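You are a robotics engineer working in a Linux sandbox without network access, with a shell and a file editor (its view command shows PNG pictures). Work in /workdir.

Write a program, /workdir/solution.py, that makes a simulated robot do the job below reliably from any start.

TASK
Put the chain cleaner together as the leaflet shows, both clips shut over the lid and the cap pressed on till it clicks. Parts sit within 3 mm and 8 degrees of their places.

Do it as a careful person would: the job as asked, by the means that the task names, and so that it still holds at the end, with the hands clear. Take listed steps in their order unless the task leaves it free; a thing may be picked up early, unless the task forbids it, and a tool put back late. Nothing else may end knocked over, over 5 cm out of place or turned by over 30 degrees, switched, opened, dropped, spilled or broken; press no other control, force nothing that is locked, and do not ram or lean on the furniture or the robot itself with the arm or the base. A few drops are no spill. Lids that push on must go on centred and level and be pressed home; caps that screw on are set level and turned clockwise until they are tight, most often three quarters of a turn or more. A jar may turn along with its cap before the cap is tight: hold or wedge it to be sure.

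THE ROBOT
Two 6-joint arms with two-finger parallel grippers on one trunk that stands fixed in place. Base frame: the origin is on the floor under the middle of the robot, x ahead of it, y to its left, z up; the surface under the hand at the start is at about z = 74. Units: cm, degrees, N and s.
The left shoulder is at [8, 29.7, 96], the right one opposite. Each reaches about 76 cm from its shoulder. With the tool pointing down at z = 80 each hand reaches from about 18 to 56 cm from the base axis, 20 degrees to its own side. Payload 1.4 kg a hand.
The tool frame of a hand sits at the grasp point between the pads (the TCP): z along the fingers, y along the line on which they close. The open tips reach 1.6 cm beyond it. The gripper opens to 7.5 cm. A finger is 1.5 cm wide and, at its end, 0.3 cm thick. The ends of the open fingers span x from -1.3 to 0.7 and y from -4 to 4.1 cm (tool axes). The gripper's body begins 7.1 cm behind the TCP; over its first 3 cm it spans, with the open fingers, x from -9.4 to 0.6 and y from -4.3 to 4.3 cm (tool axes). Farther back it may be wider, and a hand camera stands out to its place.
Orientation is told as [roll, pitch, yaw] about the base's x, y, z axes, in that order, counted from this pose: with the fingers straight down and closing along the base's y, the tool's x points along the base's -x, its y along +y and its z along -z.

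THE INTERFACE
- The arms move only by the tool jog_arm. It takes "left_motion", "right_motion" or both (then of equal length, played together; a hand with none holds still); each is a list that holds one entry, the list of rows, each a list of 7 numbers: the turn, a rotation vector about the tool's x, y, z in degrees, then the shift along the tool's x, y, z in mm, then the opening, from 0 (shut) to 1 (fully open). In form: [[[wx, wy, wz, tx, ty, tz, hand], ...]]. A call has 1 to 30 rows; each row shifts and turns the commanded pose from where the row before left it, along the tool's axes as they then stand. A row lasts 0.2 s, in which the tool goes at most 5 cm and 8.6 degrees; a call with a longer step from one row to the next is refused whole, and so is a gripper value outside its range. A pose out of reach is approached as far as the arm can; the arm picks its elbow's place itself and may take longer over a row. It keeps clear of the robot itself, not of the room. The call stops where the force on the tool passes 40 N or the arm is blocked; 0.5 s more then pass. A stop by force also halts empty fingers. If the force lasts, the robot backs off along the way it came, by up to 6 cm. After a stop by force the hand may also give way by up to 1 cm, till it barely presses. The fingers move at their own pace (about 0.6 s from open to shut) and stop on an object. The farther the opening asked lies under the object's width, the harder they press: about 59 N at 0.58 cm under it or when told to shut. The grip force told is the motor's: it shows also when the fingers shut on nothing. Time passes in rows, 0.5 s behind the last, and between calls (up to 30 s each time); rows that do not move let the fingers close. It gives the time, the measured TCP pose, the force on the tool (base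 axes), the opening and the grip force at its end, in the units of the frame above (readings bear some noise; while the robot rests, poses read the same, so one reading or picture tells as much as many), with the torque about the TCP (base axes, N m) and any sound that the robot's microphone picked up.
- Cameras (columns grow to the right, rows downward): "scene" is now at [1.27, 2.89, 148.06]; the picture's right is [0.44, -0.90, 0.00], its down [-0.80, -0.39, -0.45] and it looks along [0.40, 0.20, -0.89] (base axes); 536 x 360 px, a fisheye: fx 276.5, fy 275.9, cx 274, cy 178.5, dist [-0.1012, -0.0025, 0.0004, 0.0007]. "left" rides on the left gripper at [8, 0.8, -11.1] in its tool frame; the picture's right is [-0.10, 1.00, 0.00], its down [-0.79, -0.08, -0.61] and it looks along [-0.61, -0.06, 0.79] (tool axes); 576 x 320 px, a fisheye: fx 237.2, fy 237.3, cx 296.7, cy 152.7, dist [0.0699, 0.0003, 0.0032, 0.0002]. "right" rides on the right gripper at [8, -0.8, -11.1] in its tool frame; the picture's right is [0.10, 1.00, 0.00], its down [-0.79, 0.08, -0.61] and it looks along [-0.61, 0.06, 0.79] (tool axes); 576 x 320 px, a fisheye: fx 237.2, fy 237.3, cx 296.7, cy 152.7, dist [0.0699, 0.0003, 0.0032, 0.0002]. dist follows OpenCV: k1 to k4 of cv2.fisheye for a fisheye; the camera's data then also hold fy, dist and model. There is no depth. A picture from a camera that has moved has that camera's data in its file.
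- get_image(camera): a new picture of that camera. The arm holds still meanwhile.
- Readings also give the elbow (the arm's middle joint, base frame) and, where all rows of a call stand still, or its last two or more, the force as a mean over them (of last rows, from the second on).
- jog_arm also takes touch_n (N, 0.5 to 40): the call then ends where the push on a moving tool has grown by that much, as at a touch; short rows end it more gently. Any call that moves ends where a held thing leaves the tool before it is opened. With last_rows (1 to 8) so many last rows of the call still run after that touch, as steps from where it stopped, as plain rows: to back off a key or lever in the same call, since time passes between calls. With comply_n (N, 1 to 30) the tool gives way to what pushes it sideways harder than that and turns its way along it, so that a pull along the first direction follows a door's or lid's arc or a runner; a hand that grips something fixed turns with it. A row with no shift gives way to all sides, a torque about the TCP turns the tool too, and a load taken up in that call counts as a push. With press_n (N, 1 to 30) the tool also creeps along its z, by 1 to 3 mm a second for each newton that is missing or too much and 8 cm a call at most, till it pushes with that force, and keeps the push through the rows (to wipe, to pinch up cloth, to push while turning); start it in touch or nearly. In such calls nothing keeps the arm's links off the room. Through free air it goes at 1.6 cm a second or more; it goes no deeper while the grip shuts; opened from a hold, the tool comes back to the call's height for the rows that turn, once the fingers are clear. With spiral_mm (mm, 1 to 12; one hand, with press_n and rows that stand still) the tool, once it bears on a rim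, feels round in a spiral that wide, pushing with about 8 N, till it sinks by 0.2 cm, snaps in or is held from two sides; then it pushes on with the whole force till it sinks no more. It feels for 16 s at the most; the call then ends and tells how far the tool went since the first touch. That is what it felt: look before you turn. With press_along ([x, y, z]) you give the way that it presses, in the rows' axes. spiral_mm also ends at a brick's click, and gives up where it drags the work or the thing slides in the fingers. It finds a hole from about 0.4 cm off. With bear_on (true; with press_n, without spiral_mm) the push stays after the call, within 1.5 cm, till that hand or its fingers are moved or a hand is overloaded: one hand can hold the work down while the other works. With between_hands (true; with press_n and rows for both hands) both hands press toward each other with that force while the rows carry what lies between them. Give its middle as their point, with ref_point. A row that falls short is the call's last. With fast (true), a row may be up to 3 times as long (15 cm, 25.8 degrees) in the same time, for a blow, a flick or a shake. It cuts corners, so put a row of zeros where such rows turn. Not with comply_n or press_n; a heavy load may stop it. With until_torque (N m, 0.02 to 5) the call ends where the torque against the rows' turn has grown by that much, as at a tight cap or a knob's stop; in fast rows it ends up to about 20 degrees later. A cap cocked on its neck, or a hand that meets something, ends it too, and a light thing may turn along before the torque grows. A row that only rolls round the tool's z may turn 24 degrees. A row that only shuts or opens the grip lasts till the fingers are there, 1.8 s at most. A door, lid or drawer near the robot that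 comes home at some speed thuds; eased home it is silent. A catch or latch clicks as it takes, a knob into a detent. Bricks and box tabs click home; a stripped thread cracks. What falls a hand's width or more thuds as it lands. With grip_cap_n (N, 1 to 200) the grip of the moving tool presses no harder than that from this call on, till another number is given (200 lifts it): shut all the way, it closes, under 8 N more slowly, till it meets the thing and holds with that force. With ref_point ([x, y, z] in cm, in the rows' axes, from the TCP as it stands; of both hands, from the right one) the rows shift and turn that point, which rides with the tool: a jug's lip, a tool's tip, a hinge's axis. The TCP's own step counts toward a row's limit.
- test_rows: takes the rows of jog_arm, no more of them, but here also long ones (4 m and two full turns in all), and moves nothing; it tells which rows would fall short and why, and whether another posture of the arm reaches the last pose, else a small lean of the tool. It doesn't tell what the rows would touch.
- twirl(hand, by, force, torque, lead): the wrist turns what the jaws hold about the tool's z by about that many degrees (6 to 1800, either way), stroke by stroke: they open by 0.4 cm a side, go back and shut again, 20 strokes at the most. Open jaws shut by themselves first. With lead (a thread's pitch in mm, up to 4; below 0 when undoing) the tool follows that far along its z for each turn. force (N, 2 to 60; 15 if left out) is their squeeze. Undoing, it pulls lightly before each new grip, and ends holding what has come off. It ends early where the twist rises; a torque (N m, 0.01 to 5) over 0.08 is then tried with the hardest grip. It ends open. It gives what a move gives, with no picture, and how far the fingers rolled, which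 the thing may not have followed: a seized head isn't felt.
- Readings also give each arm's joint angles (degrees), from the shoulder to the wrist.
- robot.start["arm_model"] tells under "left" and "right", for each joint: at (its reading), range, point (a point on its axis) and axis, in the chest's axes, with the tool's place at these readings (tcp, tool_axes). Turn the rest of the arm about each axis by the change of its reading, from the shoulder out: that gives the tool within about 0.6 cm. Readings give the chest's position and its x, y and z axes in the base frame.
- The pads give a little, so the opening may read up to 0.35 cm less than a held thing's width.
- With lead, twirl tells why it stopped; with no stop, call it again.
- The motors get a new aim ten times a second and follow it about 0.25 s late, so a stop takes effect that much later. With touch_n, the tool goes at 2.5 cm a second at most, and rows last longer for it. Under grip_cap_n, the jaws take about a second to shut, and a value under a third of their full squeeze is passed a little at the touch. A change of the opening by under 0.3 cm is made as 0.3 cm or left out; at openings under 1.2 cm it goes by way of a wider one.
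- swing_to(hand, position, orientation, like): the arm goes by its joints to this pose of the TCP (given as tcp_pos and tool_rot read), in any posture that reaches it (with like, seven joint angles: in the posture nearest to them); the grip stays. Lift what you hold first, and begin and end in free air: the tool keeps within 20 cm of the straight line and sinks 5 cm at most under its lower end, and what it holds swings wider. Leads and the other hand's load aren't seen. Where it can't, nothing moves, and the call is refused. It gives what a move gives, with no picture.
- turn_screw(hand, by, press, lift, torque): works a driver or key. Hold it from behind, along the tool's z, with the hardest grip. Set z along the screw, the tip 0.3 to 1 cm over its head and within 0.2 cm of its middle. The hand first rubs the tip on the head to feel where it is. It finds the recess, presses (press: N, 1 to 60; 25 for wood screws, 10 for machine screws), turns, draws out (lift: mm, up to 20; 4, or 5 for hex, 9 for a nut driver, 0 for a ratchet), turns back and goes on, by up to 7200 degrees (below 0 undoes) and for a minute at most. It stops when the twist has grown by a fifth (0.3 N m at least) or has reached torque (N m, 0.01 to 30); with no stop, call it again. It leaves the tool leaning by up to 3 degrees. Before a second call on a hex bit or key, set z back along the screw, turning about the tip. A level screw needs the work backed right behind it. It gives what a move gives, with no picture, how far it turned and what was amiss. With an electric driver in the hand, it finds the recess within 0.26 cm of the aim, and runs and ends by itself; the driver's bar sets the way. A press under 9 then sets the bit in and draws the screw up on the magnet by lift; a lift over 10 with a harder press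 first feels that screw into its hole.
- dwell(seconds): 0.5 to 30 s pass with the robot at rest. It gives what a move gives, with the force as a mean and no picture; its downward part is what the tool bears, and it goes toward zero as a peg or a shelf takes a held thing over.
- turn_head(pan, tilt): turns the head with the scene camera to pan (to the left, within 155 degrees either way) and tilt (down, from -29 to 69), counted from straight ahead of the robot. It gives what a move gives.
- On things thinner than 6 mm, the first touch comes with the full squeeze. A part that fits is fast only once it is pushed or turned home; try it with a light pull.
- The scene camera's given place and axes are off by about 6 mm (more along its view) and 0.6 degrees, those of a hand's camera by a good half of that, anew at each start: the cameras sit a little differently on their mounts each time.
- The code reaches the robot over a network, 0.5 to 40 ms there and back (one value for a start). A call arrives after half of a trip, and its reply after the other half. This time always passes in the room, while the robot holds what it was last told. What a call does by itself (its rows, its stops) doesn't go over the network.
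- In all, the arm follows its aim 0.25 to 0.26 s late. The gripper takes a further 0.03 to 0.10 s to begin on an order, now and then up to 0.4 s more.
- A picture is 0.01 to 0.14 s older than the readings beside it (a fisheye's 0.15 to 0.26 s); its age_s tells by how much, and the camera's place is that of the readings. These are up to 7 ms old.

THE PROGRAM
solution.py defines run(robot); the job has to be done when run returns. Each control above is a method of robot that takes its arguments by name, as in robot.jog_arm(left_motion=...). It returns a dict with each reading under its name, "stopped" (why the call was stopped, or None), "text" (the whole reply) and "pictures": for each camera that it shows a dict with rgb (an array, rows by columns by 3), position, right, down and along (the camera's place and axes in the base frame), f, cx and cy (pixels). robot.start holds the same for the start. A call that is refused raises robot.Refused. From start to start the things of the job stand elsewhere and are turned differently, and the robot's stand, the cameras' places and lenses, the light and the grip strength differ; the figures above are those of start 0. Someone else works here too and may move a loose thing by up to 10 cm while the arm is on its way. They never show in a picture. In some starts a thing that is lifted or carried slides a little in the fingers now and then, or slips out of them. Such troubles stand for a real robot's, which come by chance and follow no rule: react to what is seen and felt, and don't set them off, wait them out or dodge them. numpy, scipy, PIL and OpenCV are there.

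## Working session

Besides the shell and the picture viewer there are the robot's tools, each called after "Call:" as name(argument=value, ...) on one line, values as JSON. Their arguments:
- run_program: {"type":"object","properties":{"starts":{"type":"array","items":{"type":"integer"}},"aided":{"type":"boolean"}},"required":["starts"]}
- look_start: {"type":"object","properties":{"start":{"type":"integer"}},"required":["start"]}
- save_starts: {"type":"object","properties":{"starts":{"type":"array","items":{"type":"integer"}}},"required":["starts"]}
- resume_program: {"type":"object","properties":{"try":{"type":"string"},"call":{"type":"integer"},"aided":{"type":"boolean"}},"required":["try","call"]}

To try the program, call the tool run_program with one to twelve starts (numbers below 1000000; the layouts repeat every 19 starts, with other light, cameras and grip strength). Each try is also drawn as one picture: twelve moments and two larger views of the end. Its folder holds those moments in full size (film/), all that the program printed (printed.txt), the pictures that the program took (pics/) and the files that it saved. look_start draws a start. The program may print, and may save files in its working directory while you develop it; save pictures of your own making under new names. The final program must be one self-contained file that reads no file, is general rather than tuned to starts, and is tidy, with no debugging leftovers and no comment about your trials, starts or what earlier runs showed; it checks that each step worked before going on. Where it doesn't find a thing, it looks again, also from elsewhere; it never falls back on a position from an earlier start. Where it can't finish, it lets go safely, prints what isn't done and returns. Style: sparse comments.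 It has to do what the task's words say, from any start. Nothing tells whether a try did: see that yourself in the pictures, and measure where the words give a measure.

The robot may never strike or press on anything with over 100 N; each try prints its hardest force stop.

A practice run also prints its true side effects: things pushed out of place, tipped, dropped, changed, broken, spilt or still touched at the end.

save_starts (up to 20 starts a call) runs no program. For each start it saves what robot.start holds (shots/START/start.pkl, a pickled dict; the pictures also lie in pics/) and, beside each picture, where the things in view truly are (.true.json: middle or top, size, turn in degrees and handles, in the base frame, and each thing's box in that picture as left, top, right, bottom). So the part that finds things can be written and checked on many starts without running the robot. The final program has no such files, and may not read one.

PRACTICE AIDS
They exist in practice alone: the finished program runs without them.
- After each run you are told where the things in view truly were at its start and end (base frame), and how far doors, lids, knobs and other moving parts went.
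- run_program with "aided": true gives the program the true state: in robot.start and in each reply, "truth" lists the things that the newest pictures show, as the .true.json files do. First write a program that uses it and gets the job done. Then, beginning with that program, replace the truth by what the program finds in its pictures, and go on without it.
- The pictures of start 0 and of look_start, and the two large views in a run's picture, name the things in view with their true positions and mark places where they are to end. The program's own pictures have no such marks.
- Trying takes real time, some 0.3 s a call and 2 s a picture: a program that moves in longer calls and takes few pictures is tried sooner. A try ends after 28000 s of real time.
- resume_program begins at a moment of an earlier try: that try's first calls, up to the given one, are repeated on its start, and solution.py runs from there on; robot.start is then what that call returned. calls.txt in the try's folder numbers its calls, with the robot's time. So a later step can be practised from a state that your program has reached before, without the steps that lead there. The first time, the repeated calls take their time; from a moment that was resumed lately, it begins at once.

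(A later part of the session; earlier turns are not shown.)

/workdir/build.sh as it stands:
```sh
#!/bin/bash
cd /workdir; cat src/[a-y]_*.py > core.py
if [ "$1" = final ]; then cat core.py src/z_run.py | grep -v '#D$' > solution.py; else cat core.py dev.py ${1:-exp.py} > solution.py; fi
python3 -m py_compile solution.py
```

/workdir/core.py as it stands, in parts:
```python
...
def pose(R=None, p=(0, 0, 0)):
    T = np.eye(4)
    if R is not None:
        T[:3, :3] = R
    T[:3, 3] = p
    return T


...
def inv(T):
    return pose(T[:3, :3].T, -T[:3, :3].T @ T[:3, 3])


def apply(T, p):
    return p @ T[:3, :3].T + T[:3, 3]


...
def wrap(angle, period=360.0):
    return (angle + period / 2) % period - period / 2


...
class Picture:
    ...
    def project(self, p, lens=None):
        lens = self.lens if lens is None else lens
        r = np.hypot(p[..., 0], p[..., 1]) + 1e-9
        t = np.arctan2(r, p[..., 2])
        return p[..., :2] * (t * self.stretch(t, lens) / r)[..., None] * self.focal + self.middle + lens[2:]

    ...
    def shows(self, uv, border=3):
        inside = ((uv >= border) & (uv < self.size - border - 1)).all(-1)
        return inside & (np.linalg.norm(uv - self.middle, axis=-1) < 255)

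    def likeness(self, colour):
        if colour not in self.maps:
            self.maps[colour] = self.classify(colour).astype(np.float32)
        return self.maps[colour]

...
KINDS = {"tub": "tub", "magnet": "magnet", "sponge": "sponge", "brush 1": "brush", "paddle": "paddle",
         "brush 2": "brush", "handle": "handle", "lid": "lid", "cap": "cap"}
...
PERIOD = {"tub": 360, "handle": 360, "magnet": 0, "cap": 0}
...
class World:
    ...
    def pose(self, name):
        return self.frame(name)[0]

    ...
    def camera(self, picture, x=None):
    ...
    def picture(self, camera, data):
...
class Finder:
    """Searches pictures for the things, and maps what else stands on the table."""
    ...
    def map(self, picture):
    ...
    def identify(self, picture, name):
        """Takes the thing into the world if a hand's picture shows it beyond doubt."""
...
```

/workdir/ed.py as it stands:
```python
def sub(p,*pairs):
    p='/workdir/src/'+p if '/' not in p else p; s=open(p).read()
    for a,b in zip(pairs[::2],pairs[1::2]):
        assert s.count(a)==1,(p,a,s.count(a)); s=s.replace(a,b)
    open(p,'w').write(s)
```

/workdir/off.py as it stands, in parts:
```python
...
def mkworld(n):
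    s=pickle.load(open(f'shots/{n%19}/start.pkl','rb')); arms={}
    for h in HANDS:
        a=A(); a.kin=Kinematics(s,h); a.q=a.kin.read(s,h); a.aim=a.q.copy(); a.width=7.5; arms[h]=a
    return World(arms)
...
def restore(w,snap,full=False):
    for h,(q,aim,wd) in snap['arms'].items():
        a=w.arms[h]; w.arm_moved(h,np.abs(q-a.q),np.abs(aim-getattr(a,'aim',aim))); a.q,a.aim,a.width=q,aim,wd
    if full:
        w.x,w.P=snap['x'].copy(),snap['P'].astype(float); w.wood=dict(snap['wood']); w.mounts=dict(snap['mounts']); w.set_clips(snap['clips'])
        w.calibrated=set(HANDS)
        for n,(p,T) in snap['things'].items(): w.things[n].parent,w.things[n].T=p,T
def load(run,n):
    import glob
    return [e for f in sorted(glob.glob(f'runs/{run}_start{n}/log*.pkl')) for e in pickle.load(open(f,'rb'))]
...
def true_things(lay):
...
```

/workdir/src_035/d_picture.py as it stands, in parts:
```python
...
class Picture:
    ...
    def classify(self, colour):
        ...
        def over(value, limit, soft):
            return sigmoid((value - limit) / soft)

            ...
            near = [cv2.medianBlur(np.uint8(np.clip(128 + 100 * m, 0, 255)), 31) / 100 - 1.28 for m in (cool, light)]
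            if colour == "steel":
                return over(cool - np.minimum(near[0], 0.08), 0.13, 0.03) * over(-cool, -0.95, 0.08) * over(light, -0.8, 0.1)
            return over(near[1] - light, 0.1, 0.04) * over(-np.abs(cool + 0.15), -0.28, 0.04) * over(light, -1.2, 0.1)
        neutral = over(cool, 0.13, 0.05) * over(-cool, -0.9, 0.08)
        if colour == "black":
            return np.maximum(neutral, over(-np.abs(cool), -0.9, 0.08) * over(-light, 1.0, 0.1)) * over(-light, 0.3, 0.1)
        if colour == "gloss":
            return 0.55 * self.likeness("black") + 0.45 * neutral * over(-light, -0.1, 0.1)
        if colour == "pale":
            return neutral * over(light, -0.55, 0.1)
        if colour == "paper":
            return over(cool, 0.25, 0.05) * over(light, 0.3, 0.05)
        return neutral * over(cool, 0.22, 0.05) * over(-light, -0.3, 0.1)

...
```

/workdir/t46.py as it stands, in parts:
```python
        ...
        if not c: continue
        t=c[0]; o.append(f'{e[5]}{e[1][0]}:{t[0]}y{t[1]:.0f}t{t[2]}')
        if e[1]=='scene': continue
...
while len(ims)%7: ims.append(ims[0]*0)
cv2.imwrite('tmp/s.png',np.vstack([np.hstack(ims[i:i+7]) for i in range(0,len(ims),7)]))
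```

```bash
cd /workdir && grep -v "stops so far\|checkpoint" runs/037_start26/log.txt | grep "handle\|STEP\|FAILED\|move\|set down" | head -44 | cut -c1-100 | sed 's/  */ /g' | tr '\n' '|'; echo; echo; grep -v "stops so far\|checkpoint" runs/037_start29/log.txt | grep "handle\|STEP\|FAILED\|move\|set down" | head -40 | cut -c1-100 | sed 's/  */ /g' | tr '\n' '|'
```

```text
STEP prepare () 0| identify handle [43.9 25.5] 95 0.56 1.26 | identify handle [43.8 25.7] -90 0.5 0.99 | identify handle [44.2 25.6] 95 0.58 1.21 | identify handle [44. 25.7] -85 0.56 0.98 | identify handle [44.3 25.8] -85 0.6 0.83 | identify handle [44.3 25.8] 95 0.59 0.95 | identify handle [16.2 4. ] -133 0.43 0.8 | identify handle [23.7 37.6] 48 0.48 0.7 | identify handle [24. 37.4] -133 0.47 0.71 | identify handle [27.8 37.9] -48 0.45 0.79 | identify handle [28.1 38.1] -48 0.45 0.82 | identify handle [43.9 25.7] -85 0.57 0.89 | identify handle [44.1 25.8] 98 0.57 1.15 | identify handle [14.5 10.7] -2 0.56 0.87 | identify handle [14.5 10.7] 180 0.55 0.87 | identify handle [44.2 25.7] 95 0.55 0.98 | identify handle [43.6 25.7] -85 0.54 0.84 | identify handle [28.9 38.8] 138 0.51 0.87 | identify handle [28.3 38.2] -48 0.5 0.86 | identify handle [23.1 37.7] 55 0.48 0.9 | identify handle [22.7 37.7] -123 0.44 0.72 | identify handle [44.3 25.7] 95 0.61 1.25 | identify handle [43.9 25.6] -83 0.59 0.85 | identify handle [ 55.4 -22. ] -118 0.46 0.62 | identify handle [ 55.5 -22.3] 60 0.46 0.65 | identify handle [28.1 38.3] -48 0.53 0.92 | identify handle [28.8 39. ] 138 0.52 0.89 | identify handle [ 60.5 -23.1] -178 0.48 0.6 | identify handle [61.4 42.8] -50 0.49 0.59 | identify handle [61.7 43. ] 130 0.49 0.58 | identify handle [44.7 26. ] 98 0.69 1.2 | identify handle [44.4 25.9] -83 0.68 0.94 | identify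 handle [22.8 38.6] -135 0.47 0.83 | identify handle [22.6 38.7] 45 0.46 0.72 |STEP fit ('magnet',) 0| move brush 2 left 0.2 [34. 8.5] 0| set down 0.12 1.0| move tub left 0.2 [38.7 25.4] -83| set down 0.96 1.4| FAILED something lies under the tub| set down 0.79 5.6| FAILED something lies under the tub| set down 1.33 0.5|

STEP prepare () 0| identify handle [88.9 1.1] 65 0.61 0.7 | identify handle [88.4 1.2] -115 0.61 0.7 | identify handle [ 61.4 -23.2] 2 0.45 0.71 | identify handle [ 61. -22.7] -175 0.45 0.68 | identify handle [ 12.3 -18.3] -60 0.5 0.89 | identify handle [ 13.5 -17.6] 120 0.46 0.82 | identify handle [14.2 -3.6] 2 0.44 0.88 | identify handle [14.2 -3.6] -170 0.44 0.82 | identify handle [38.9 30.9] 152 0.87 1.77 | identify handle [38.9 30.7] -25 0.85 1.43 |STEP fit ('magnet',) 0| move paddle left 0.1 [34. 3.5] -60| set down 0.04 0.3| move tub left 0.1 [35.6 19.2] -95| set down 1.59 0.3| FAILED something lies under the tub| set down -0.08 0.2| MOVED handle 0.45 | [98] l tub 0.90 handle 0.66 err [10.7 6. 0. ] 1.6|STEP fit ('magnet',) 1| LOST handle| FAILED the handle is out of reach|STEP fit ('magnet',) 2| identify handle [38.2 28.8] 158 0.56 0.95 | identify handle [38.4 29.2] -20 0.55 0.68 | identify handle [22.9 39. ] 48 0.45 0.96 | identify handle [22.7 39.2] -135 0.43 0.97 | identify handle [38.8 30.2] 158 0.58 0.99 | identify handle [38.8 30.7] -20 0.58 1.05 | identify handle [38.4 30.7] -18 0.59 1.1 | identify handle [38.3 30.3] 160 0.55 0.96 | identify handle [29.4 44.1] 45 0.46 0.75 | identify handle [29.4 44.1] -135 0.46 0.77 | FAILED the left arm stopped: out of reach|STEP fit ('magnet',) 3| identify handle [38.3 29.6] -23 0.51 1.04 | identify handle [38.3 29.6] 155 0.5 1.11 | identify handle [39. 31.2] -25 0.58 1.07 | identify handle [38.7 30.5] 155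 0.55 0.94 |
```

```bash
cd /workdir && export OMP_NUM_THREADS=1 OPENBLAS_NUM_THREADS=1 && cat > crops.py <<'E'
from off import *
# crops.py run start key lo hi half maps
run,n,key,lo,hi,R=sys.argv[1],int(sys.argv[2]),sys.argv[3],int(sys.argv[4]),int(sys.argv[5]),int(sys.argv[6]); maps=sys.argv[7:]
w=mkworld(n); ims=[]
for e in load(run,n):
    if e[0]=='pic' and lo<=e[5]<=hi and e[1]!='scene':
        c=[t for k,t in true_things(e[4]).items() if k.startswith(key)]
        if not c: continue
        t=c[0]; restore(w,e[6] if len(e)>6 else e[3],True); pic=w.picture(e[1],e[2]); cam=w.camera(pic)[0]
        if np.linalg.norm(cam[:3,3]-t[0])>36: continue
        u=pic.project(apply(inv(cam),t[0])).astype(int)+R; col=[]
        if not pic.shows(u-R): continue
        for m in [None]+maps:
            src=255*(e[2]['rgb'][...,::-1]/255.)**0.7 if m is None else np.dstack([255*pic.likeness(m)]*3)
            col.append(cv2.resize(np.pad(np.uint8(src),((R,R),(R,R),(0,0)))[u[1]-R:u[1]+R,u[0]-R:u[0]+R],(170,170),interpolation=cv2.INTER_CUBIC)[::-1,::-1])
        im=np.ascontiguousarray(np.vstack(col)); cv2.putText(im,f'{e[5]}{e[1][0]}',(2,12),0,.45,(0,0,255),1); ims.append(im)
ims=[ims[i] for i in np.unique(np.linspace(0,len(ims)-1,8).astype(int))]
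cv2.imwrite('tmp/s.png',np.hstack(ims))
E
python3 crops.py 037 26 handle 0 140 65 gloss wood table
```

```text
(no output)
```

View /workdir/tmp/s.png

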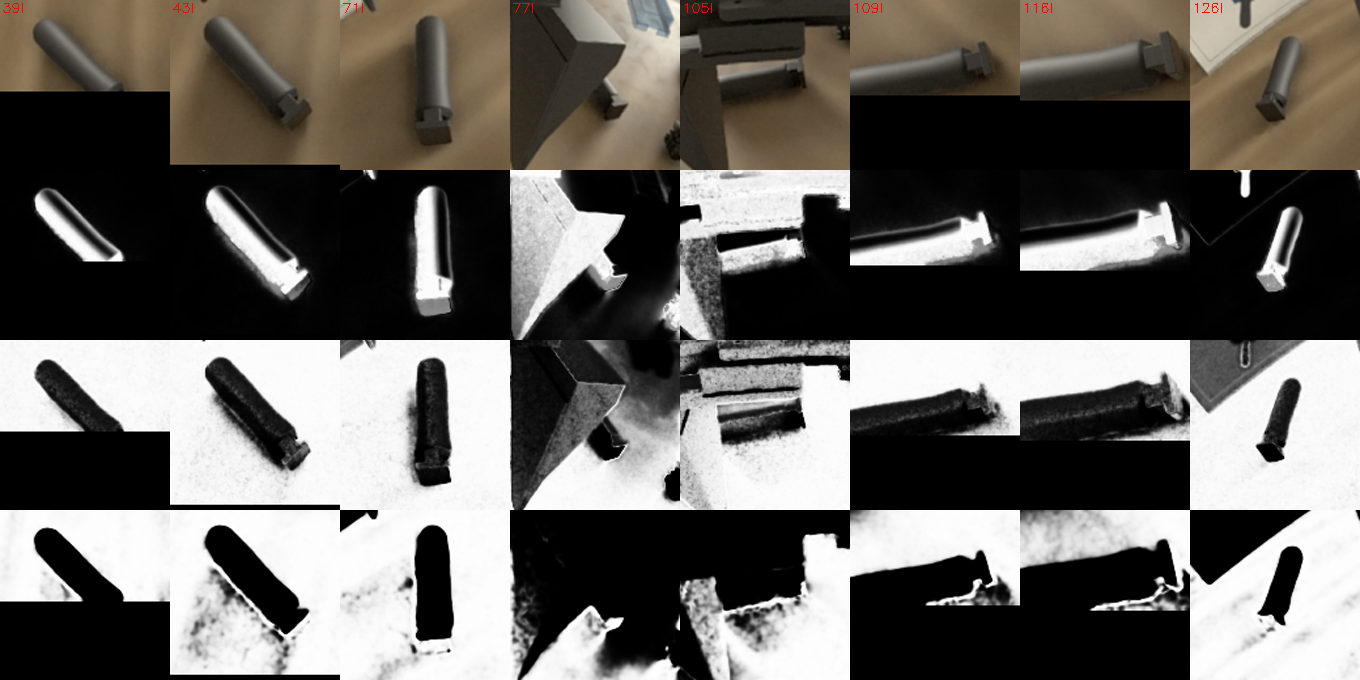

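```bash
cd /workdir && export OMP_NUM_THREADS=1 OPENBLAS_NUM_THREADS=1 && python3 - <<'E'
from ed import sub
sub('d_picture.py','''            return 0.55 * self.likeness("black") + 0.45 * neutral * over(-light, -0.1, 0.1)''',
'''            black = self.likeness("black")
            return np.minimum(1, 0.5 * black + 0.7 * neutral * ndimage.maximum_filter(black, 3 if self.camera == "scene" else 21))''')
E
./build.sh; cat > t47.py <<'E'
from off import *
# collect near views of loose things, then test identify
name=sys.argv[1]; key=name.split()[0]
if len(sys.argv)>2:
    D=[]
    for n in map(int,sys.argv[3:]):
        w=mkworld(n); K=[]
        for e in load(sys.argv[2],n):
            if e[0]=='pic' and e[1]!='scene' and len(e)>6:
                c=[t for k,t in true_things(e[4]).items() if k.startswith(key)]
                if not c or e[6]['things'][name][0]: continue
                t=c[0]; restore(w,e[6],True); T=w.pose(e[1])@w.mounts[e[1]]; v=apply(inv(T),t[0])
                if np.linalg.norm(v)<32 and abs(v[0])<.6*v[2] and -.55*v[2]<v[1]<.15*v[2]: K.append((n,e[5],e[1],e[2],e[6],t))
        D+=K[::max(1,len(K)//4)][:5]
    pickle.dump(D,open(f'tmp/id_{key}.pkl','wb'))
o=[]
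for n,c,cam,data,s,t in pickle.load(open(f'tmp/id_{key}.pkl','rb')):
    w=mkworld(n); restore(w,s,True); pic=w.picture(cam,data); w.things[name].T=None; f=Finder(w); f.eye=np.array([0,0,148.]); L=[]
    core.say=lambda *a: L.append(a); p=PERIOD.get(KINDS[name],180)
    ok=lambda a: np.linalg.norm(a[2]-t[0][:2])<3 and (not p or abs(wrap(a[3]-t[1],p))<20)
    f.identify(pic,name); o.append(f'{n}/{c}:{max([a[5] for a in L if ok(a)]+[0]):.2f}|{max([a[5] for a in L if not ok(a)]+[0]):.2f}')
print(*o)
E
python3 t47.py handle 037 26 29 23 20 24 33 & python3 t45.py | head -1; wait; grep -v "stops so far\|checkpoint" runs/037_start37/log.txt | awk '/STEP fit ..lid/,0' | head -40 | cut -c1-130
```

```text
26/41:1.47|1.27 26/107:1.43|1.13 26/187:0.00|0.66 26/231:0.00|0.66 29/41:1.80|1.49 29/140:0.94|1.07 29/317:1.39|1.03 29/577:1.61|1.35 23/71:1.65|1.27 23/209:1.28|0.93 23/213:1.25|0.94 23/376:1.72|1.26 23/380:0.00|0.70 20/42:1.48|1.13 20/395:1.23|0.97 20/414:1.58|1.28 20/418:1.48|1.21 24/44:0.00|0.98 24/161:1.63|1.29 24/176:0.00|0.00 24/243:0.00|0.00 33/33:1.73|1.31 33/256:1.82|1.40 33/264:1.77|1.32 33/346:1.79|1.22 33/364:1.64|1.28
gloss 0:1/9(0.71) 1:0/10(0.80) 2:0/10(0.86) 3:0/9(0.87) 4:0/7(0.82) 5:0/8(0.80) 6:0/11(0.79) 7:0/7(0.79) 8:0/9(0.80) 9:0/10(0.84) 10:0/10(0.82) 11:0/8(0.83) 12:0/8(0.82) 13:0/11(0.83) 14:1/6(0.70) 15:0/10(0.78) 16:0/9(0.84) 17:0/8(0.78) 18:0/9(0.85)
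STEP fit ('lid',) 0
  move lid left 1.2 [44. 41.] 30
      [430] l lid 0.88 err [6.2 0.8 0.5] -0.5
      [432] l lid 0.60 err [6.3 0.7 0.5] -0.5
      [437] l lid 0.69 err [6.  0.8 0.5] -0.5
    took lid width 4.37 17.9
      [442] l lid 0.74 err [ 5.4  1.4 -0.6] -0.3
      [444] l lid 0.78 err [ 6.3  1.7 -0.3] -0.3
   [445] jog_arm stopped in row 15 (left hand): the held thing left the tool; the commanded pose is now the measured one heard: th
  FAILED the left arm stopped: stopped in row 15 (left hand): the held thing left the tool; the commanded pose is now the measured
    LOST lid
STEP fit ('lid',) 1
      [449] l tub 0.86 cap 0.96 err [ 5.7  4.1 -0. ] -0.6
      identify lid [35.5  9.4] 142 0.61 0.87 
      [463] l tub 0.53 cap 0.96 err [ 5.9  4.2 -0. ] -0.6
      identify lid [33.3 12.7] 140 0.74 1.23 
      identify lid [34.  12.1] 142 0.7 1.16 
      [465] l
      [469] l
      [471] l
      [473] l
      [476] l cap 0.70 err [7.3 3.  0.5] 0.0
      [492] l tub 0.51 err [ 5.8  4.2 -0. ] -0.6
      identify lid [33.1 12.5] 145 0.6 0.95 
      identify lid [34.5 11.3] 150 0.53 0.64 
      [494] l
      [501] r
      [504] l
      [508] l
      [510] r tub 0.93 cap 0.89 err [5.9 3.9 0. ] -0.6
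      [512] r
      [514] l tub 0.81 cap 0.96 err [6.  3.9 0. ] -0.6
      [520] l
      [527] l
      [529] r tub 0.26 cap 0.91 err [6.  3.9 0. ] -0.6
      identify lid [34.5 15.3] 128 0.79 1.3 
      [531] r tub 0.09 err [6.  3.9 0. ] -0.6
      [534] l
      [538] l
      [540] l cap 0.86 err [7.3 2.9 0.5] 0.0
```

```bash
cd /workdir && export OMP_NUM_THREADS=1 OPENBLAS_NUM_THREADS=1 && python3 crops.py 037 37 lid 440 700 110; python3 - <<'E'
from off import *
L=load('037',37); seen=set()
for e in L:
    if e[0]=='pic' and 425<e[5]:
        t=true_things(e[4]).get('lid')
        if t and str(t) not in seen: seen.add(str(t)); print(e[5],t)
    if e[0]=='go' and 443<=e[4]<=446: print(e[4],e[2]['left_tcp_pos'],e[2]['left_tool_rot'],e[2]['left_gripper_width'],e[2]['time'])
E
```

```text
430 (array([60.3,  1.8, 75.8]), -72.0, 0)
442 (array([60.3,  1.7, 75.9]), -72.0, 0)
443 [59.18, 4.25, 78.87] [-5.9, -39.4, -67.5] 4.37 750.3
444 (array([59.8,  1.9, 77.7]), -72.0, 2)
445 [36.36, 19.72, 99.48] [-3.3, -9.5, -62.5] 1.4 755.4
446 [36.37, 19.74, 99.48] [-3.3, -9.5, -62.4] 0.0 756.2
449 (array([32.3, 13. , 78.5]), -43.0, 31)
1062 (array([32.9, 12.6, 78.3]), -40.0, 28)
1426 (array([34.3,  5.9, 75.9]), -40.0, 153)
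```

View /workdir/tmp/s.png

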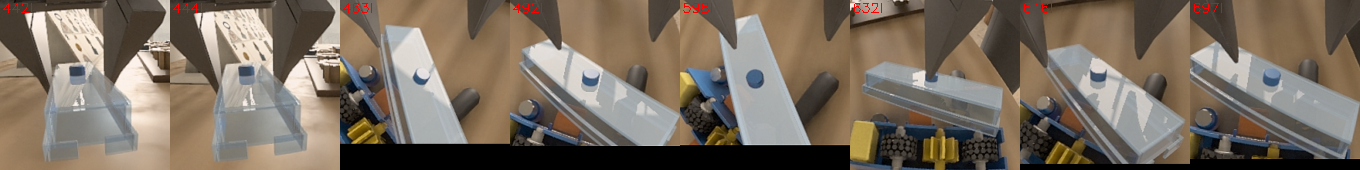

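```bash
cd /workdir && wc -l src/*.py && cat src/m_job.py
```

```text
    98 src/a_base.py
    77 src/b_shapes.py
    62 src/c_models.py
   131 src/d_picture.py
    74 src/e_kin.py
   332 src/g_world.py
   178 src/h_rig.py
   159 src/i_find.py
   295 src/j_plan.py
   252 src/k_hands.py
   498 src/m_job.py
    11 src/z_run.py
  2167 total


# ---------------------------------------------------------------- the job

class Seat:
    """A part's place, how far above it the part meets a rim, and the play that it has there."""

    def __init__(self, place, entry, play, turns, top, base="tub", tip=(0, 0, 0), span=(0, 0), floor=0.0, dip=0.45,
                 above=((0.2, 0, 0.5),), lead=(0, 0), sight=(0, 1, 0), limits=(0.27, 6)):
        self.place, self.entry, self.play, self.base = shift(*place), entry, np.array(play), base
        self.tolerance = spread(*0.75 * self.play, 0.12, *turns)
        self.tip = shift(*tip)  # the point that goes in first
        self.ends = np.array([(*span, 0)]) * [[1], [-1]]  # from there to both ends that must sink in
        self.floor = floor  # the fingertips stay above this
        self.top = top  # where to press on the part
        self.above = above  # the way down to the opening
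        self.lead = np.array([*lead, 0])  # where to aim first
        self.dip, self.sight, self.limits = dip, sight, limits

    def chance(self, errors, soft):
        x, y, yaw = np.abs(np.moveaxis(errors, -1, 0))
        return sigmoid((self.play[0] - x) / soft) * sigmoid((self.play[1] - y - yaw * self.ends[0, 0]) / soft)


def wheel_seat(x):
    return Seat((x, 0, 4.1), 0.97, (0.12, 0.05), (1.2, 8, 1.5), (0, 0, 1.6), span=(0, 1.5), floor=4.9, limits=(0.3, 10))


SEATS = {
    "magnet": Seat((*CUP, 0.35), 1.05, (0.055, 0.055), (2, 2, 10), (0, 0, 2.2),
                   above=((0, -0.6, 2), (0, -0.5, 0.6), (0.2, 0, 0.5)), limits=(0.33, 12)),
    "sponge": Seat((6.11, 0, 0.35), 3.25, (0.11, 0.12), (1.2, 1.2, 1.5), (0, 0, 5.35), floor=5.05,
                   above=((-0.25, 0, 1.8), (-0.25, 0, 0.5))),
    "brush 1": wheel_seat(NOTCHES[0]),
    "paddle": wheel_seat(NOTCHES[1]),
    "brush 2": wheel_seat(NOTCHES[2]),
    "handle": Seat((SLOT - 0.04, -6.72, 0.2), 2.42, (0.05, 0.06), (1.5, 1.5, 2), (0, 2.3, 2.1), tip=(0, 4.3, 0), dip=0.3,
                   above=((0, -0.6, 1.5), (0, -0.6, 0.6), (0.2, -0.05, 0.5)), lead=(0.04, 0.05), sight=(-0.75, 0.65, 0), limits=(0.3, 6)),
    "lid": Seat((0, 0, 4.25), 0.55, (0.2, 0.1), (1.2, 0.7, 0.7), (-1.5, 0, 2.8), span=(7.5, 0),
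                above=((3.5, 0, 1.5), (-0.6, 0.2, 1.5, 6, 18, 1.2), (-0.6, 0.2, 0.5, 6, 18, 1.2)), limits=(0.25, 1.3)),
    "cap": Seat((0, 0, 3.05), 0.62, (0.055, 0.055), (1.5, 1.5, 15), (0, 0, 1.26), base="lid", dip=0.35, limits=(0.35, 8)),
}
HEEL = shift(-7.5, 2.2)  # the corner of the lid that goes on first
HEAD_VIEWS = ((35, 55), (-18, 55), (10, 55))
GAP = 0.25
SLIM = 1.5


class Job(Hands):
    def __init__(self, robot):
        super().__init__(robot)
        self.site, self.done = None, []

    def unknown(self):
        return [name for name, thing in self.things.items() if thing.T is None]

    def scan(self, views=HEAD_VIEWS):
        """Maps the table with the head camera. Gives, for each missing thing, places where it may be."""
        hints = []
        for hand in HANDS:
            self.park(hand)
        for pan, tilt in views:
            self.rig.turn_head(pan, tilt)
            picture = self.rig.look("scene")
            self.finder.map(picture)
            for name in self.unknown():
                hints += [(score, name, T[:3, 3]) for score, T in self.finder.search(picture, name, 6) if score > 0.3]
        return [hint[1:] for hint in sorted(hints, key=lambda h: (h[1] != "tub", -h[0]))]

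    def inspect(self, point):
        """Looks at a place from near by, and takes in whatever missing thing shows there."""
        views = [(*self.planner.view(hand, point[None], lambda d: 1.5 * (1 + d[2]) + 4 * bool(self.held(hand))), hand) for hand in HANDS]
        _, q, hand = min(views, key=lambda v: v[0])
        if q is None:
            return
        self.travel(hand, q, None if self.held(hand) else OPEN)
        self.see(hand, *[name for name, thing in self.things.items() if thing.T is not None and thing.parent is None])
        for name in self.unknown():
            self.finder.identify(self.picture, name)
        self.finder.map(self.picture)

    def search(self, *wanted):
        """Looks till the wanted things are known: where they were, where the head camera hints, then everywhere."""
        def visit(places):
            looked = []
            for name, point in places:
                if set(wanted) & set(self.unknown()) and name in self.unknown() and all(np.linalg.norm(point - p) > 5 for p in looked):
                    looked.append(point)
                    self.inspect(np.r_[point[:2], TABLE + 1.5])

        visit([(name, self.things[name].last) for name in wanted if self.things[name].last is not None])
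        for thorough in (False, True):
            missing = [name for name in wanted if name in self.unknown()]
            if missing:
                visit([hint for hint in self.scan() if hint[0] in missing])
            if missing and thorough:
                spots = self.finder.blind_spots()
                visit([(name, point) for point in spots for name in missing])

    def prepare(self):
        for hand in HANDS:
            self.rig.follow(hand, self.rig.joint_path(hand, [PARK]), OPEN)
            if hand not in self.world.calibrated:
                self.rig.look(hand)
        for name, point in self.scan():
            if name in self.unknown() and name == "tub":
                self.inspect(point)
        self.search(*KINDS)

    def need(self, name):
        """Finds a thing, and whatever else has gone from its place, so that nothing is set on it."""
        lost = [n for n in self.unknown() if n == name or self.things[n].last is not None]
        self.search(*lost)
        for n in lost:
            self.things[n].last = None
        if name in self.unknown():
            raise Failed(f"the {name} was not found")

    def move(self, name):
        _, pick, goal = self.planner.transfer(name, self.goals(name), name != "tub")
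        if pick is None:
            if self.things[name].parent is None:
                self.lose(name)
            raise Failed(f"the {name} is out of reach")
        say("  move", name, pick.hand, round(pick.cost, 1), goal[:2, 3], round(yaw_of(goal)))  #D
        self.take(name, pick)
        self.put_down(pick.hand, name, goal)

    def misplaced(self, coming=None):
        """Chooses the site for the work, where the left hand works well and the right one can watch.
        Gives the things to be moved for it."""
        self.need("tub")
        tub, site = self.world.pose("tub"), self.planner.work_pose()
        patience = np.inf if "handle" in self.done else 6 if self.done else 3
        placed = self.things["tub"].parent is None and self.planner.work_cost(tub) < self.planner.work_cost(site) + patience
        self.site = tub if placed else site
        return [name for name in self.planner.in_the_way(self.site) if not (placed and name == coming)] + ["tub"] * (not placed)

    def goals(self, name):
        if name == "tub":
            return [(0, self.site)] + [(5 + abs(a) / 60, self.site @ turn(z=a)) for a in (45, -45, 75, -75, 105, -105)]
        return self.planner.spots(name, self.site)[:150]

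    def set_up_tub(self, coming):
        for _ in range(8):
            names = self.misplaced(coming)
            if not names:
                return
            self.move(names[0])
        raise Failed("the tub could not be set up")

    def fetch(self, name):
        for hop in range(4):
            self.need(name)
            picks = self.planner.picks(name, "left", True)
            if picks and picks[0].cost < 2.5 + 2 * hop:
                return self.take(name, picks[0])
            self.move(name)
        raise Failed(f"the {name} could not be taken")

    def holding(self, name, x, y, z, pitch=0, roll=0, yaw=0):
        """The left hand's pose that has the part so far from its mouth. The lid may lean on its heel."""
        lean = HEEL @ turn(z=yaw) @ turn(y=-pitch) @ turn(x=-roll) @ inv(HEEL)
        return self.mouth(name) @ shift(x, y, z) @ lean @ inv(self.things[name].T @ SEATS[name].tip)

    def watch(self, name):
        """Sets the right hand's camera to see a part's place from the front, out of the left hand's way."""
        seat, planner, width = SEATS[name], self.planner, self.rig.arms["left"].width + 1
        poses = [self.holding(name, *at) for at in ((0, 0, 0), (0, 0, -seat.entry), (0, 0, 3.5), *seat.above)]
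        joints = [q for q in (self.rig.solve("left", T) for T in poses) if q is not None] + [self.rig.joints("left")]
        claims, palm = [planner.claim("left", q, width) for q in joints], [(None, MODELS["palm"][0], poses[0], None)]
        length = 1 + seat.ends[0, 0]
        points = apply(self.mouth(name), box(-length, length, -0.3 * length, 0.3 * length, -2, 2))
        front, own = self.world.pose("tub")[:3, :3] @ seat.sight, unit(points.mean(0) - apply(poses[0], np.array(LENS)))
        for extra in (0, 1.5, 3.5):
            _, q = planner.view("right", points, lambda d: 4 * (d @ own) ** 2 + (1 - d @ front), SLIM,
                                [(centres, radii + extra) for centres, radii in claims], palm, aside=38)
            if q is not None:
                self.travel("right", q, SLIM)
                if self.rig.hindrance("left", joints, width) != "arm":
                    return self.unsettle_arm("right")
        raise Failed("the right hand finds no place to watch from")

    def check_work(self, name, hands=HANDS):
        """Updates the part and the tub, and makes sure that both are there."""
        work, there = [name, "tub"] + ["lid"] * (name == "cap"), []
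        for hand in hands:
            covered = name == "lid" and np.linalg.norm(self.offset(name)[0][:2]) < 2
            there.append(self.check_grip(hand, *work[:1 if covered else None]) if self.held(hand) == name else self.see(hand, *work))
        if all(not seen.get("tub") and not seen.get("lid") for seen in there):
            if not self.finder.identify(self.picture, "tub"):
                self.lose("tub")
            raise Moved("the tub is not where it was")
        return [seen[name] for seen in there]

    def mouth(self, name):
        seat = SEATS[name]
        return self.world.pose(seat.base) @ shift(z=seat.entry) @ seat.place @ seat.tip

    def offset(self, name):
        """The part's error from its mouth in x, y and yaw, and the height of its higher end."""
        T = inv(self.mouth(name)) @ self.world.pose(name) @ SEATS[name].tip
        return np.r_[T[:2, 3], np.radians(yaw_of(T))], apply(T, SEATS[name].ends)[:, 2].max()

    def approach(self, name):
        above = SEATS[name].above
        for points in (above[:1], above[1:]):
            if points:
                self.check_work(name)
                self.rig.line("left", [self.holding(name, *point) for point in points])

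    def start_afresh(self, name):
        """Goes back up, and doubts what the pictures have told so far."""
        way = [(0, 0, 1.5), SEATS[name].above[0]] if name == "lid" else SEATS[name].above[::-1]
        self.rig.line("left", [self.holding(name, *point) for point in way])
        for moved in (name, "tub"):
            self.unsettle(moved)
        for hand in HANDS:
            self.unsettle_arm(hand)

    def engage(self, name):
        """Sets the part down on its opening by the shoulder alone, hop after hop, till it sinks in.
        Each miss tells where the opening is not."""
        rig, thing, seat = self.rig, self.things[name], SEATS[name]
        guesses = self.planner.random.standard_t(4, (3000, 3)) * (0.05, 0.05, 0.001 * seat.ends[0, 0]) + seat.lead
        belief, rim = np.ones(len(guesses)), 0.0

        def swung(height):
            return rig.joints("left") + np.eye(6)[1] * (height - self.offset(name)[1]) / down[2]

        for hop in range(24):
            if hop % 8 == 0:
                if hop:
                    self.start_afresh(name)
                self.approach(name)
                belief, rim = belief ** 0.6, 0.0
            down = rig.arms["left"].kin.jacobian(rig.joints("left"), self.mouth(name)[:3, 3])[:3, 1]
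            aim = guesses[(seat.chance(guesses[:500, None] - guesses, 0.02) @ belief).argmax()] if hop else seat.lead
            for _ in range(1 if hop % 8 else 2):
                if hop % 2 == 0:
                    self.check_work(name)
                goal = shift(*down * GAP / down[2]) @ self.mouth(name) @ pose(rot((0, 0, aim[2])), (*aim[:2], rim))
                if np.abs(self.miss("left", thing.T @ seat.tip, goal, seat.tolerance, False)[0][3:5]).max() > 3.5:
                    say("    ASKEW")  #D
                    self.approach(name)
                error = self.steer("left", thing.T @ seat.tip, goal, seat.tolerance, arc=True)
                if self.offset(name)[1] > rim + GAP + 0.9:
                    raise Failed(f"something is in the way of the {name}")
            if (error * seat.tolerance)[:2].max() > 0.2:
                say("    WIDE", error)  #D
                continue
            inside = rig.tool_at("left", swung(rim - 0.12))
            deeper = shift(*-0.08 * unit(down[:2]), -seat.dip) @ inside
            rig.follow("left", [swung(rim - 0.12)] * 3 + rig.straight("left", [inside, deeper], 0.15), free=False)
            landed, height = self.offset(name)
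            say("    HOP", name, hop, self.steered, 10 * aim * (1, 1, 5.7), 10 * landed * (1, 1, 5.7), round(10 * height, 1))  #D
            self.unsettle("tub", 0.15)
            if height < rim - 0.17:
                self.unsettle("tub")
                self.unsettle(name, 0.5)
                self.check_work(name)
                say("    IN?", round(10 * self.offset(name)[1], 1))  #D
                if self.offset(name)[1] < rim - 0.17:
                    return
            landed[:2] -= (down @ self.mouth(name)[:3, :2]) / down[2] * min(0, height - rim)
            belief *= 1 - 0.8 * seat.chance(landed - guesses, 0.012)
            rim += 0.5 * np.clip(self.offset(name)[1] - rim, -0.05, 0.15)
            rig.follow("left", [swung(rim + GAP + 0.1)])
        raise Failed(f"the {name} does not go in")

    def hook_lid(self):
        """Hooks the leaning lid over a corner of the tub. While it swings level, it draws the tub along,
        first lengthways and then sideways, and so lines it up."""
        lid = self.things["lid"]

        def hover(*point):
            self.steer("left", lid.T @ HEEL, self.holding("lid", *point) @ lid.T @ HEEL, SEATS["lid"].tolerance, tries=4)
            self.tell("HOVER")  #D

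        def draw(points, x, y):
            self.rig.line("left", [self.holding("lid", *point) for point in points], step=0.11, free=False)
            self.things["tub"].T = self.things["tub"].T @ shift(x, y)
            self.unsettle("tub", 0.8)
            self.check_work("lid", ["right"])
            self.tell("DRAWN")  #D

        for _ in range(5):
            self.approach("lid")
            for z in (0.2, -0.4):
                self.check_work("lid", ["right"])
                self.rig.line("left", [self.holding("lid", -0.6, 0.2, z, 6, 18, 1.2)], step=0.2, free=False)
                hover(-0.6, 0.2, z, 6, 18, 1.2)
            draw([(0.2, 0.2, -0.4, 6, 18, 1.2), (0.3, 0.2, -0.4, 2, 18, 1.2), (0.6, 0.2, -0.4, 0, 18, 1.2)], 0.55, 0)
            draw([(0.2, -0.2, -0.4, 0, 18), (0.2, -0.45, -0.4, 0, 7), (0.2, -0.8, -0.42, 0, 2), (0.2, -0.85, -0.45)], 0.15, -0.8)
            self.check_work("lid")
            self.tell("LEVEL")  #D
            if self.offset("lid")[1] < -0.17:
                return
            self.start_afresh("lid")
        raise Failed("the lid does not go on")

    def tell(self, label):  #D
        T = inv(self.mouth("lid")) @ self.world.pose("lid")  #D
        say("    " + label, self.steered, "heel", 10 * ((T @ HEEL)[:3, 3] - HEEL[:3, 3]), "rot", np.degrees(rotvec(T[:3, :3])), "high", round(10 * self.offset("lid")[1], 1), self.rig.reply["left_ft_force"])  #D

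    def lower(self, name):
        """Leads an engaged part down to its seat."""
        world, seat, before = self.world, SEATS[name], np.inf
        for push in range(7):
            height = self.offset(name)[1]
            tips = (inv(world.pose(seat.base)) @ world.pose("left") @ shift(z=1.6))[2, 3] - seat.floor
            left = min(height + seat.entry, tips)
            say("    DOWN", push, round(height + seat.entry, 2), round(tips, 2), self.rig.reply["left_ft_force"])  #D
            if left < 0.14 or left < (0.32 if push < 4 else max(0.4, seat.entry / 2)) and before - left < 0.04:
                return
            step = min(left + 0.1 + 0.12 * push, max(1.0, left / 2), tips)
            self.rig.line("left", [self.holding(name, 0, 0, height - step)], step=0.3, free=False)
            self.unsettle("tub")
            self.unsettle(name, 0.3)
            self.check_work(name)
            before = left
        raise Failed(f"the {name} jams")

    def insert(self, name):
        """Brings the held part into its place and lets it go."""
        seat = SEATS[name]
        checkpoint(self, "insert")  #D
        self.travel("left", shift(z=2.5) @ self.holding(name, *seat.above[0]))
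        self.unsettle(name, 0.3)
        self.unsettle("tub", 0.3)
        self.check_grip("left", name, "tub")
        self.watch(name)
        if name == "lid":
            self.hook_lid()
        else:
            self.engage(name)
        self.lower(name)
        self.let_go("left", name, 0.45)
        self.world.put(name, seat.base, seat.place, np.zeros(6))
        self.lift("left", 4)

    def sits(self, name):
        """Looks at a part that was let go, and tells whether it is in its place."""
        seat = SEATS[name]
        self.unsettle("tub", 0.5)
        self.unsettle(name)
        if True not in self.check_work(name):
            self.lose(name)
            raise Failed(f"the {name} is not in its place")
        T, axis = inv(seat.place) @ self.things[name].T, 1 if self.things[name].kind in (*REST, "handle") else 2
        distance, angle = np.linalg.norm((T @ seat.tip - seat.tip)[:3, 3]), np.degrees(np.arccos(min(1, T[axis, axis])))
        say("    SEATED", name, 10 * (T @ seat.tip - seat.tip)[:3, 3], round(angle, 1))  #D
        return distance < seat.limits[0] and angle < seat.limits[1]

    def second_look(self, name):
        point, depth, _, yaws, _ = GRIPS[KINDS[name]][0]
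        self.need("tub")
        self.travel("left", shift(z=5) @ self.world.pose("tub") @ SEATS[name].place @ grasp(point, depth, yaws[0], 0), OPEN)
        return self.sits(name)

    def press(self, name, forces, aside=0.0):
        """Presses on a fitted part with the shut fingers, harder and harder till it clicks."""
        rig, world, tips, yaw = self.rig, self.world, shift(z=1.6), GRIPS[KINDS[name]][0][3][0]

        def goal(up):
            point = apply(world.pose(name), np.array(SEATS[name].top) + (0, aside, 0))
            return shift(*point + (0, 0, up)) @ turn(z=yaw_of(world.pose("tub")) + yaw) @ pose(DOWN)

        self.travel("left", goal(3) @ inv(tips), 0)
        rig.line("left", [goal(0.7) @ inv(tips)])
        self.check_work(name)
        self.steer("left", tips, goal(0.4), spread(0.12, 0.12, 0.2, 2, 2, 5), arc=True)
        rig.line("left", [goal(-0.1) @ inv(tips)], free=False)
        for force in forces:
            rig.bear_down("left", force, tips[:3, 3])
            say("    PRESS", force, rig.reply["left_ft_force"], 10 * (inv(goal(0)) @ world.pose("left") @ tips)[:3, 3], rig.heard)  #D
            if self.clicked():
                break
        rig.bear_down("left", 0, tips[:3, 3])
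        self.lift("left", 3)

    def clicked(self):
        return "snap" in self.rig.heard or "click" in self.rig.heard

    def fit(self, name):
        if self.things[name].parent == "tub" and self.second_look(name):
            return
        if self.held("left") != name:
            self.set_up_tub(name)
            self.fetch(name)
        self.rig.heard = ""
        self.insert(name)
        placed = self.sits(name)
        if name == "cap":
            if placed:
                self.press(name, (8, 14, 20, 26, 31))
                placed = self.clicked()
        elif (name == "lid" or not placed) and np.linalg.norm((self.things[name].T - SEATS[name].place)[:2, 3]) < 0.5:
            self.press(name, (20,) if name == "lid" else (6,))
            placed = self.sits(name)
        if not placed:
            raise Failed(f"the {name} does not sit right")

    def shut_clip(self, side):
        """Swings a clip up with one finger of the leaning hand, then squeezes it home."""
        rig, world, finger = self.rig, self.world, shift(0, side * OPEN / 2, 1.1)
        width = 3.3 + (3.3 if world.clips[-side] < 5 else 2.48)

        def lip(angle, lean, out=0.0, back=0.0):
            point = apply(clip_pose(side, angle), np.array([0, 0.6, 2.26]))
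            return world.pose("tub") @ shift(1.3, *point[1:]) @ turn(x=-side * lean) @ pose(DOWN) @ shift(0, side * out, -back)

        self.need("tub")
        self.park("right")
        if world.clips[side] < 80:
            rig.heard = ""
            self.press("lid", (22,), 1.3 * side)
        self.travel("left", lip(80, 48, 0.7, 4) @ inv(finger), OPEN)
        for back in (1.5, 0):
            self.check_work("lid", ["left"])
            rig.line("left", [lip(80, 48, 0.5, back) @ inv(finger)])
        self.check_work("lid", ["left"])
        self.steer("left", finger, lip(80, 48, 0.3), spread(0.25, 0.2, 0.2, 3, 3, 3), tries=4)
        stroke = [lip(angle, lean) @ inv(finger) for angle, lean in ((65, 45), (50, 38), (35, 28), (22, 15), (12, 0))]
        rig.line("left", stroke, step=0.4, free=False)
        world.set_clips({side: 14})
        self.unsettle("tub", 0.5)
        self.see("left", "tub", "lid")
        rig.line("left", [world.pose("tub") @ grasp((1.1, side * (3.3 - width / 2), 5.45), 0.5, 0, 0)], free=False)
        rig.heard = ""
        for force in (15, 25, 36, 48):
            rig.grip("left", 0, force)
            reached = rig.arms["left"].width
            say("    CLIP", side, force, reached, rig.reply["left_grasp_force"], rig.heard)  #D
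            if self.clicked() or reached < width:
                break
        rig.grip("left", OPEN)
        self.lift("left", 4)
        self.unsettle("tub")
        if not self.clicked() and abs(reached - width + 0.1) > 0.15:
            raise Failed("a clip does not shut")
        world.set_clips({side: 0})
        self.check_work("lid", ["left"])

    def recover(self, keep=None):
        """Frees the hands and puts down what they hold, except for a part to be kept for another try."""
        for hand in HANDS:
            self.rig.reset_command(hand)
        self.separate()
        for hand in HANDS:
            name = self.held(hand)
            if name and self.rig.arms[hand].width < 0.6:
                self.lose(name)
            if self.world.pose(hand)[2, 3] < TABLE + 11:
                if not self.held(hand) and self.rig.arms[hand].opening == 0:
                    self.rig.grip(hand, self.rig.arms[hand].width + 1)
                self.lift(hand, 4)
        for hand in HANDS:
            name = self.held(hand)
            if name and (self.misplaced() or (hand, name) != ("left", keep)):
                goal = self.planner.set_down(name, self.goals(name))
                if goal is None:
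                    raise Failed(f"there is no place for the {name}")
                self.put_down(hand, name, goal)

    def attempt(self, step, *arguments, tries=9):
        keep = None
        for n in range(tries):
            try:
                if n:
                    self.recover(keep)
                say("STEP", step.__name__, arguments, n)  #D
                checkpoint(self)  #D
                return step(*arguments)
            except Failed as reason:
                say("  FAILED", reason)  #D
                checkpoint(self, "failed")  #D
                keep = arguments[0] if isinstance(reason, Moved) and step == self.fit else None
                if n == tries - 1:
                    raise

    def withdraw(self):
        self.recover(None)
        for hand in HANDS:
            self.park(hand)

    def assemble(self):
        """Does the steps in the leaflet's order. Gives those that are not done, and why."""
        steps = {name: (self.fit, name) for name in SEATS if name != "cap"}
        steps.update({"back clip": (self.shut_clip, 1), "front clip": (self.shut_clip, -1), "cap": (self.fit, "cap")})
        try:
            self.attempt(self.prepare, tries=3)
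            for name, step in steps.items():
                self.attempt(*step)
                self.done.append(name)
        except Failed as reason:
            return [name for name in steps if name not in self.done], reason
        return [], None
```

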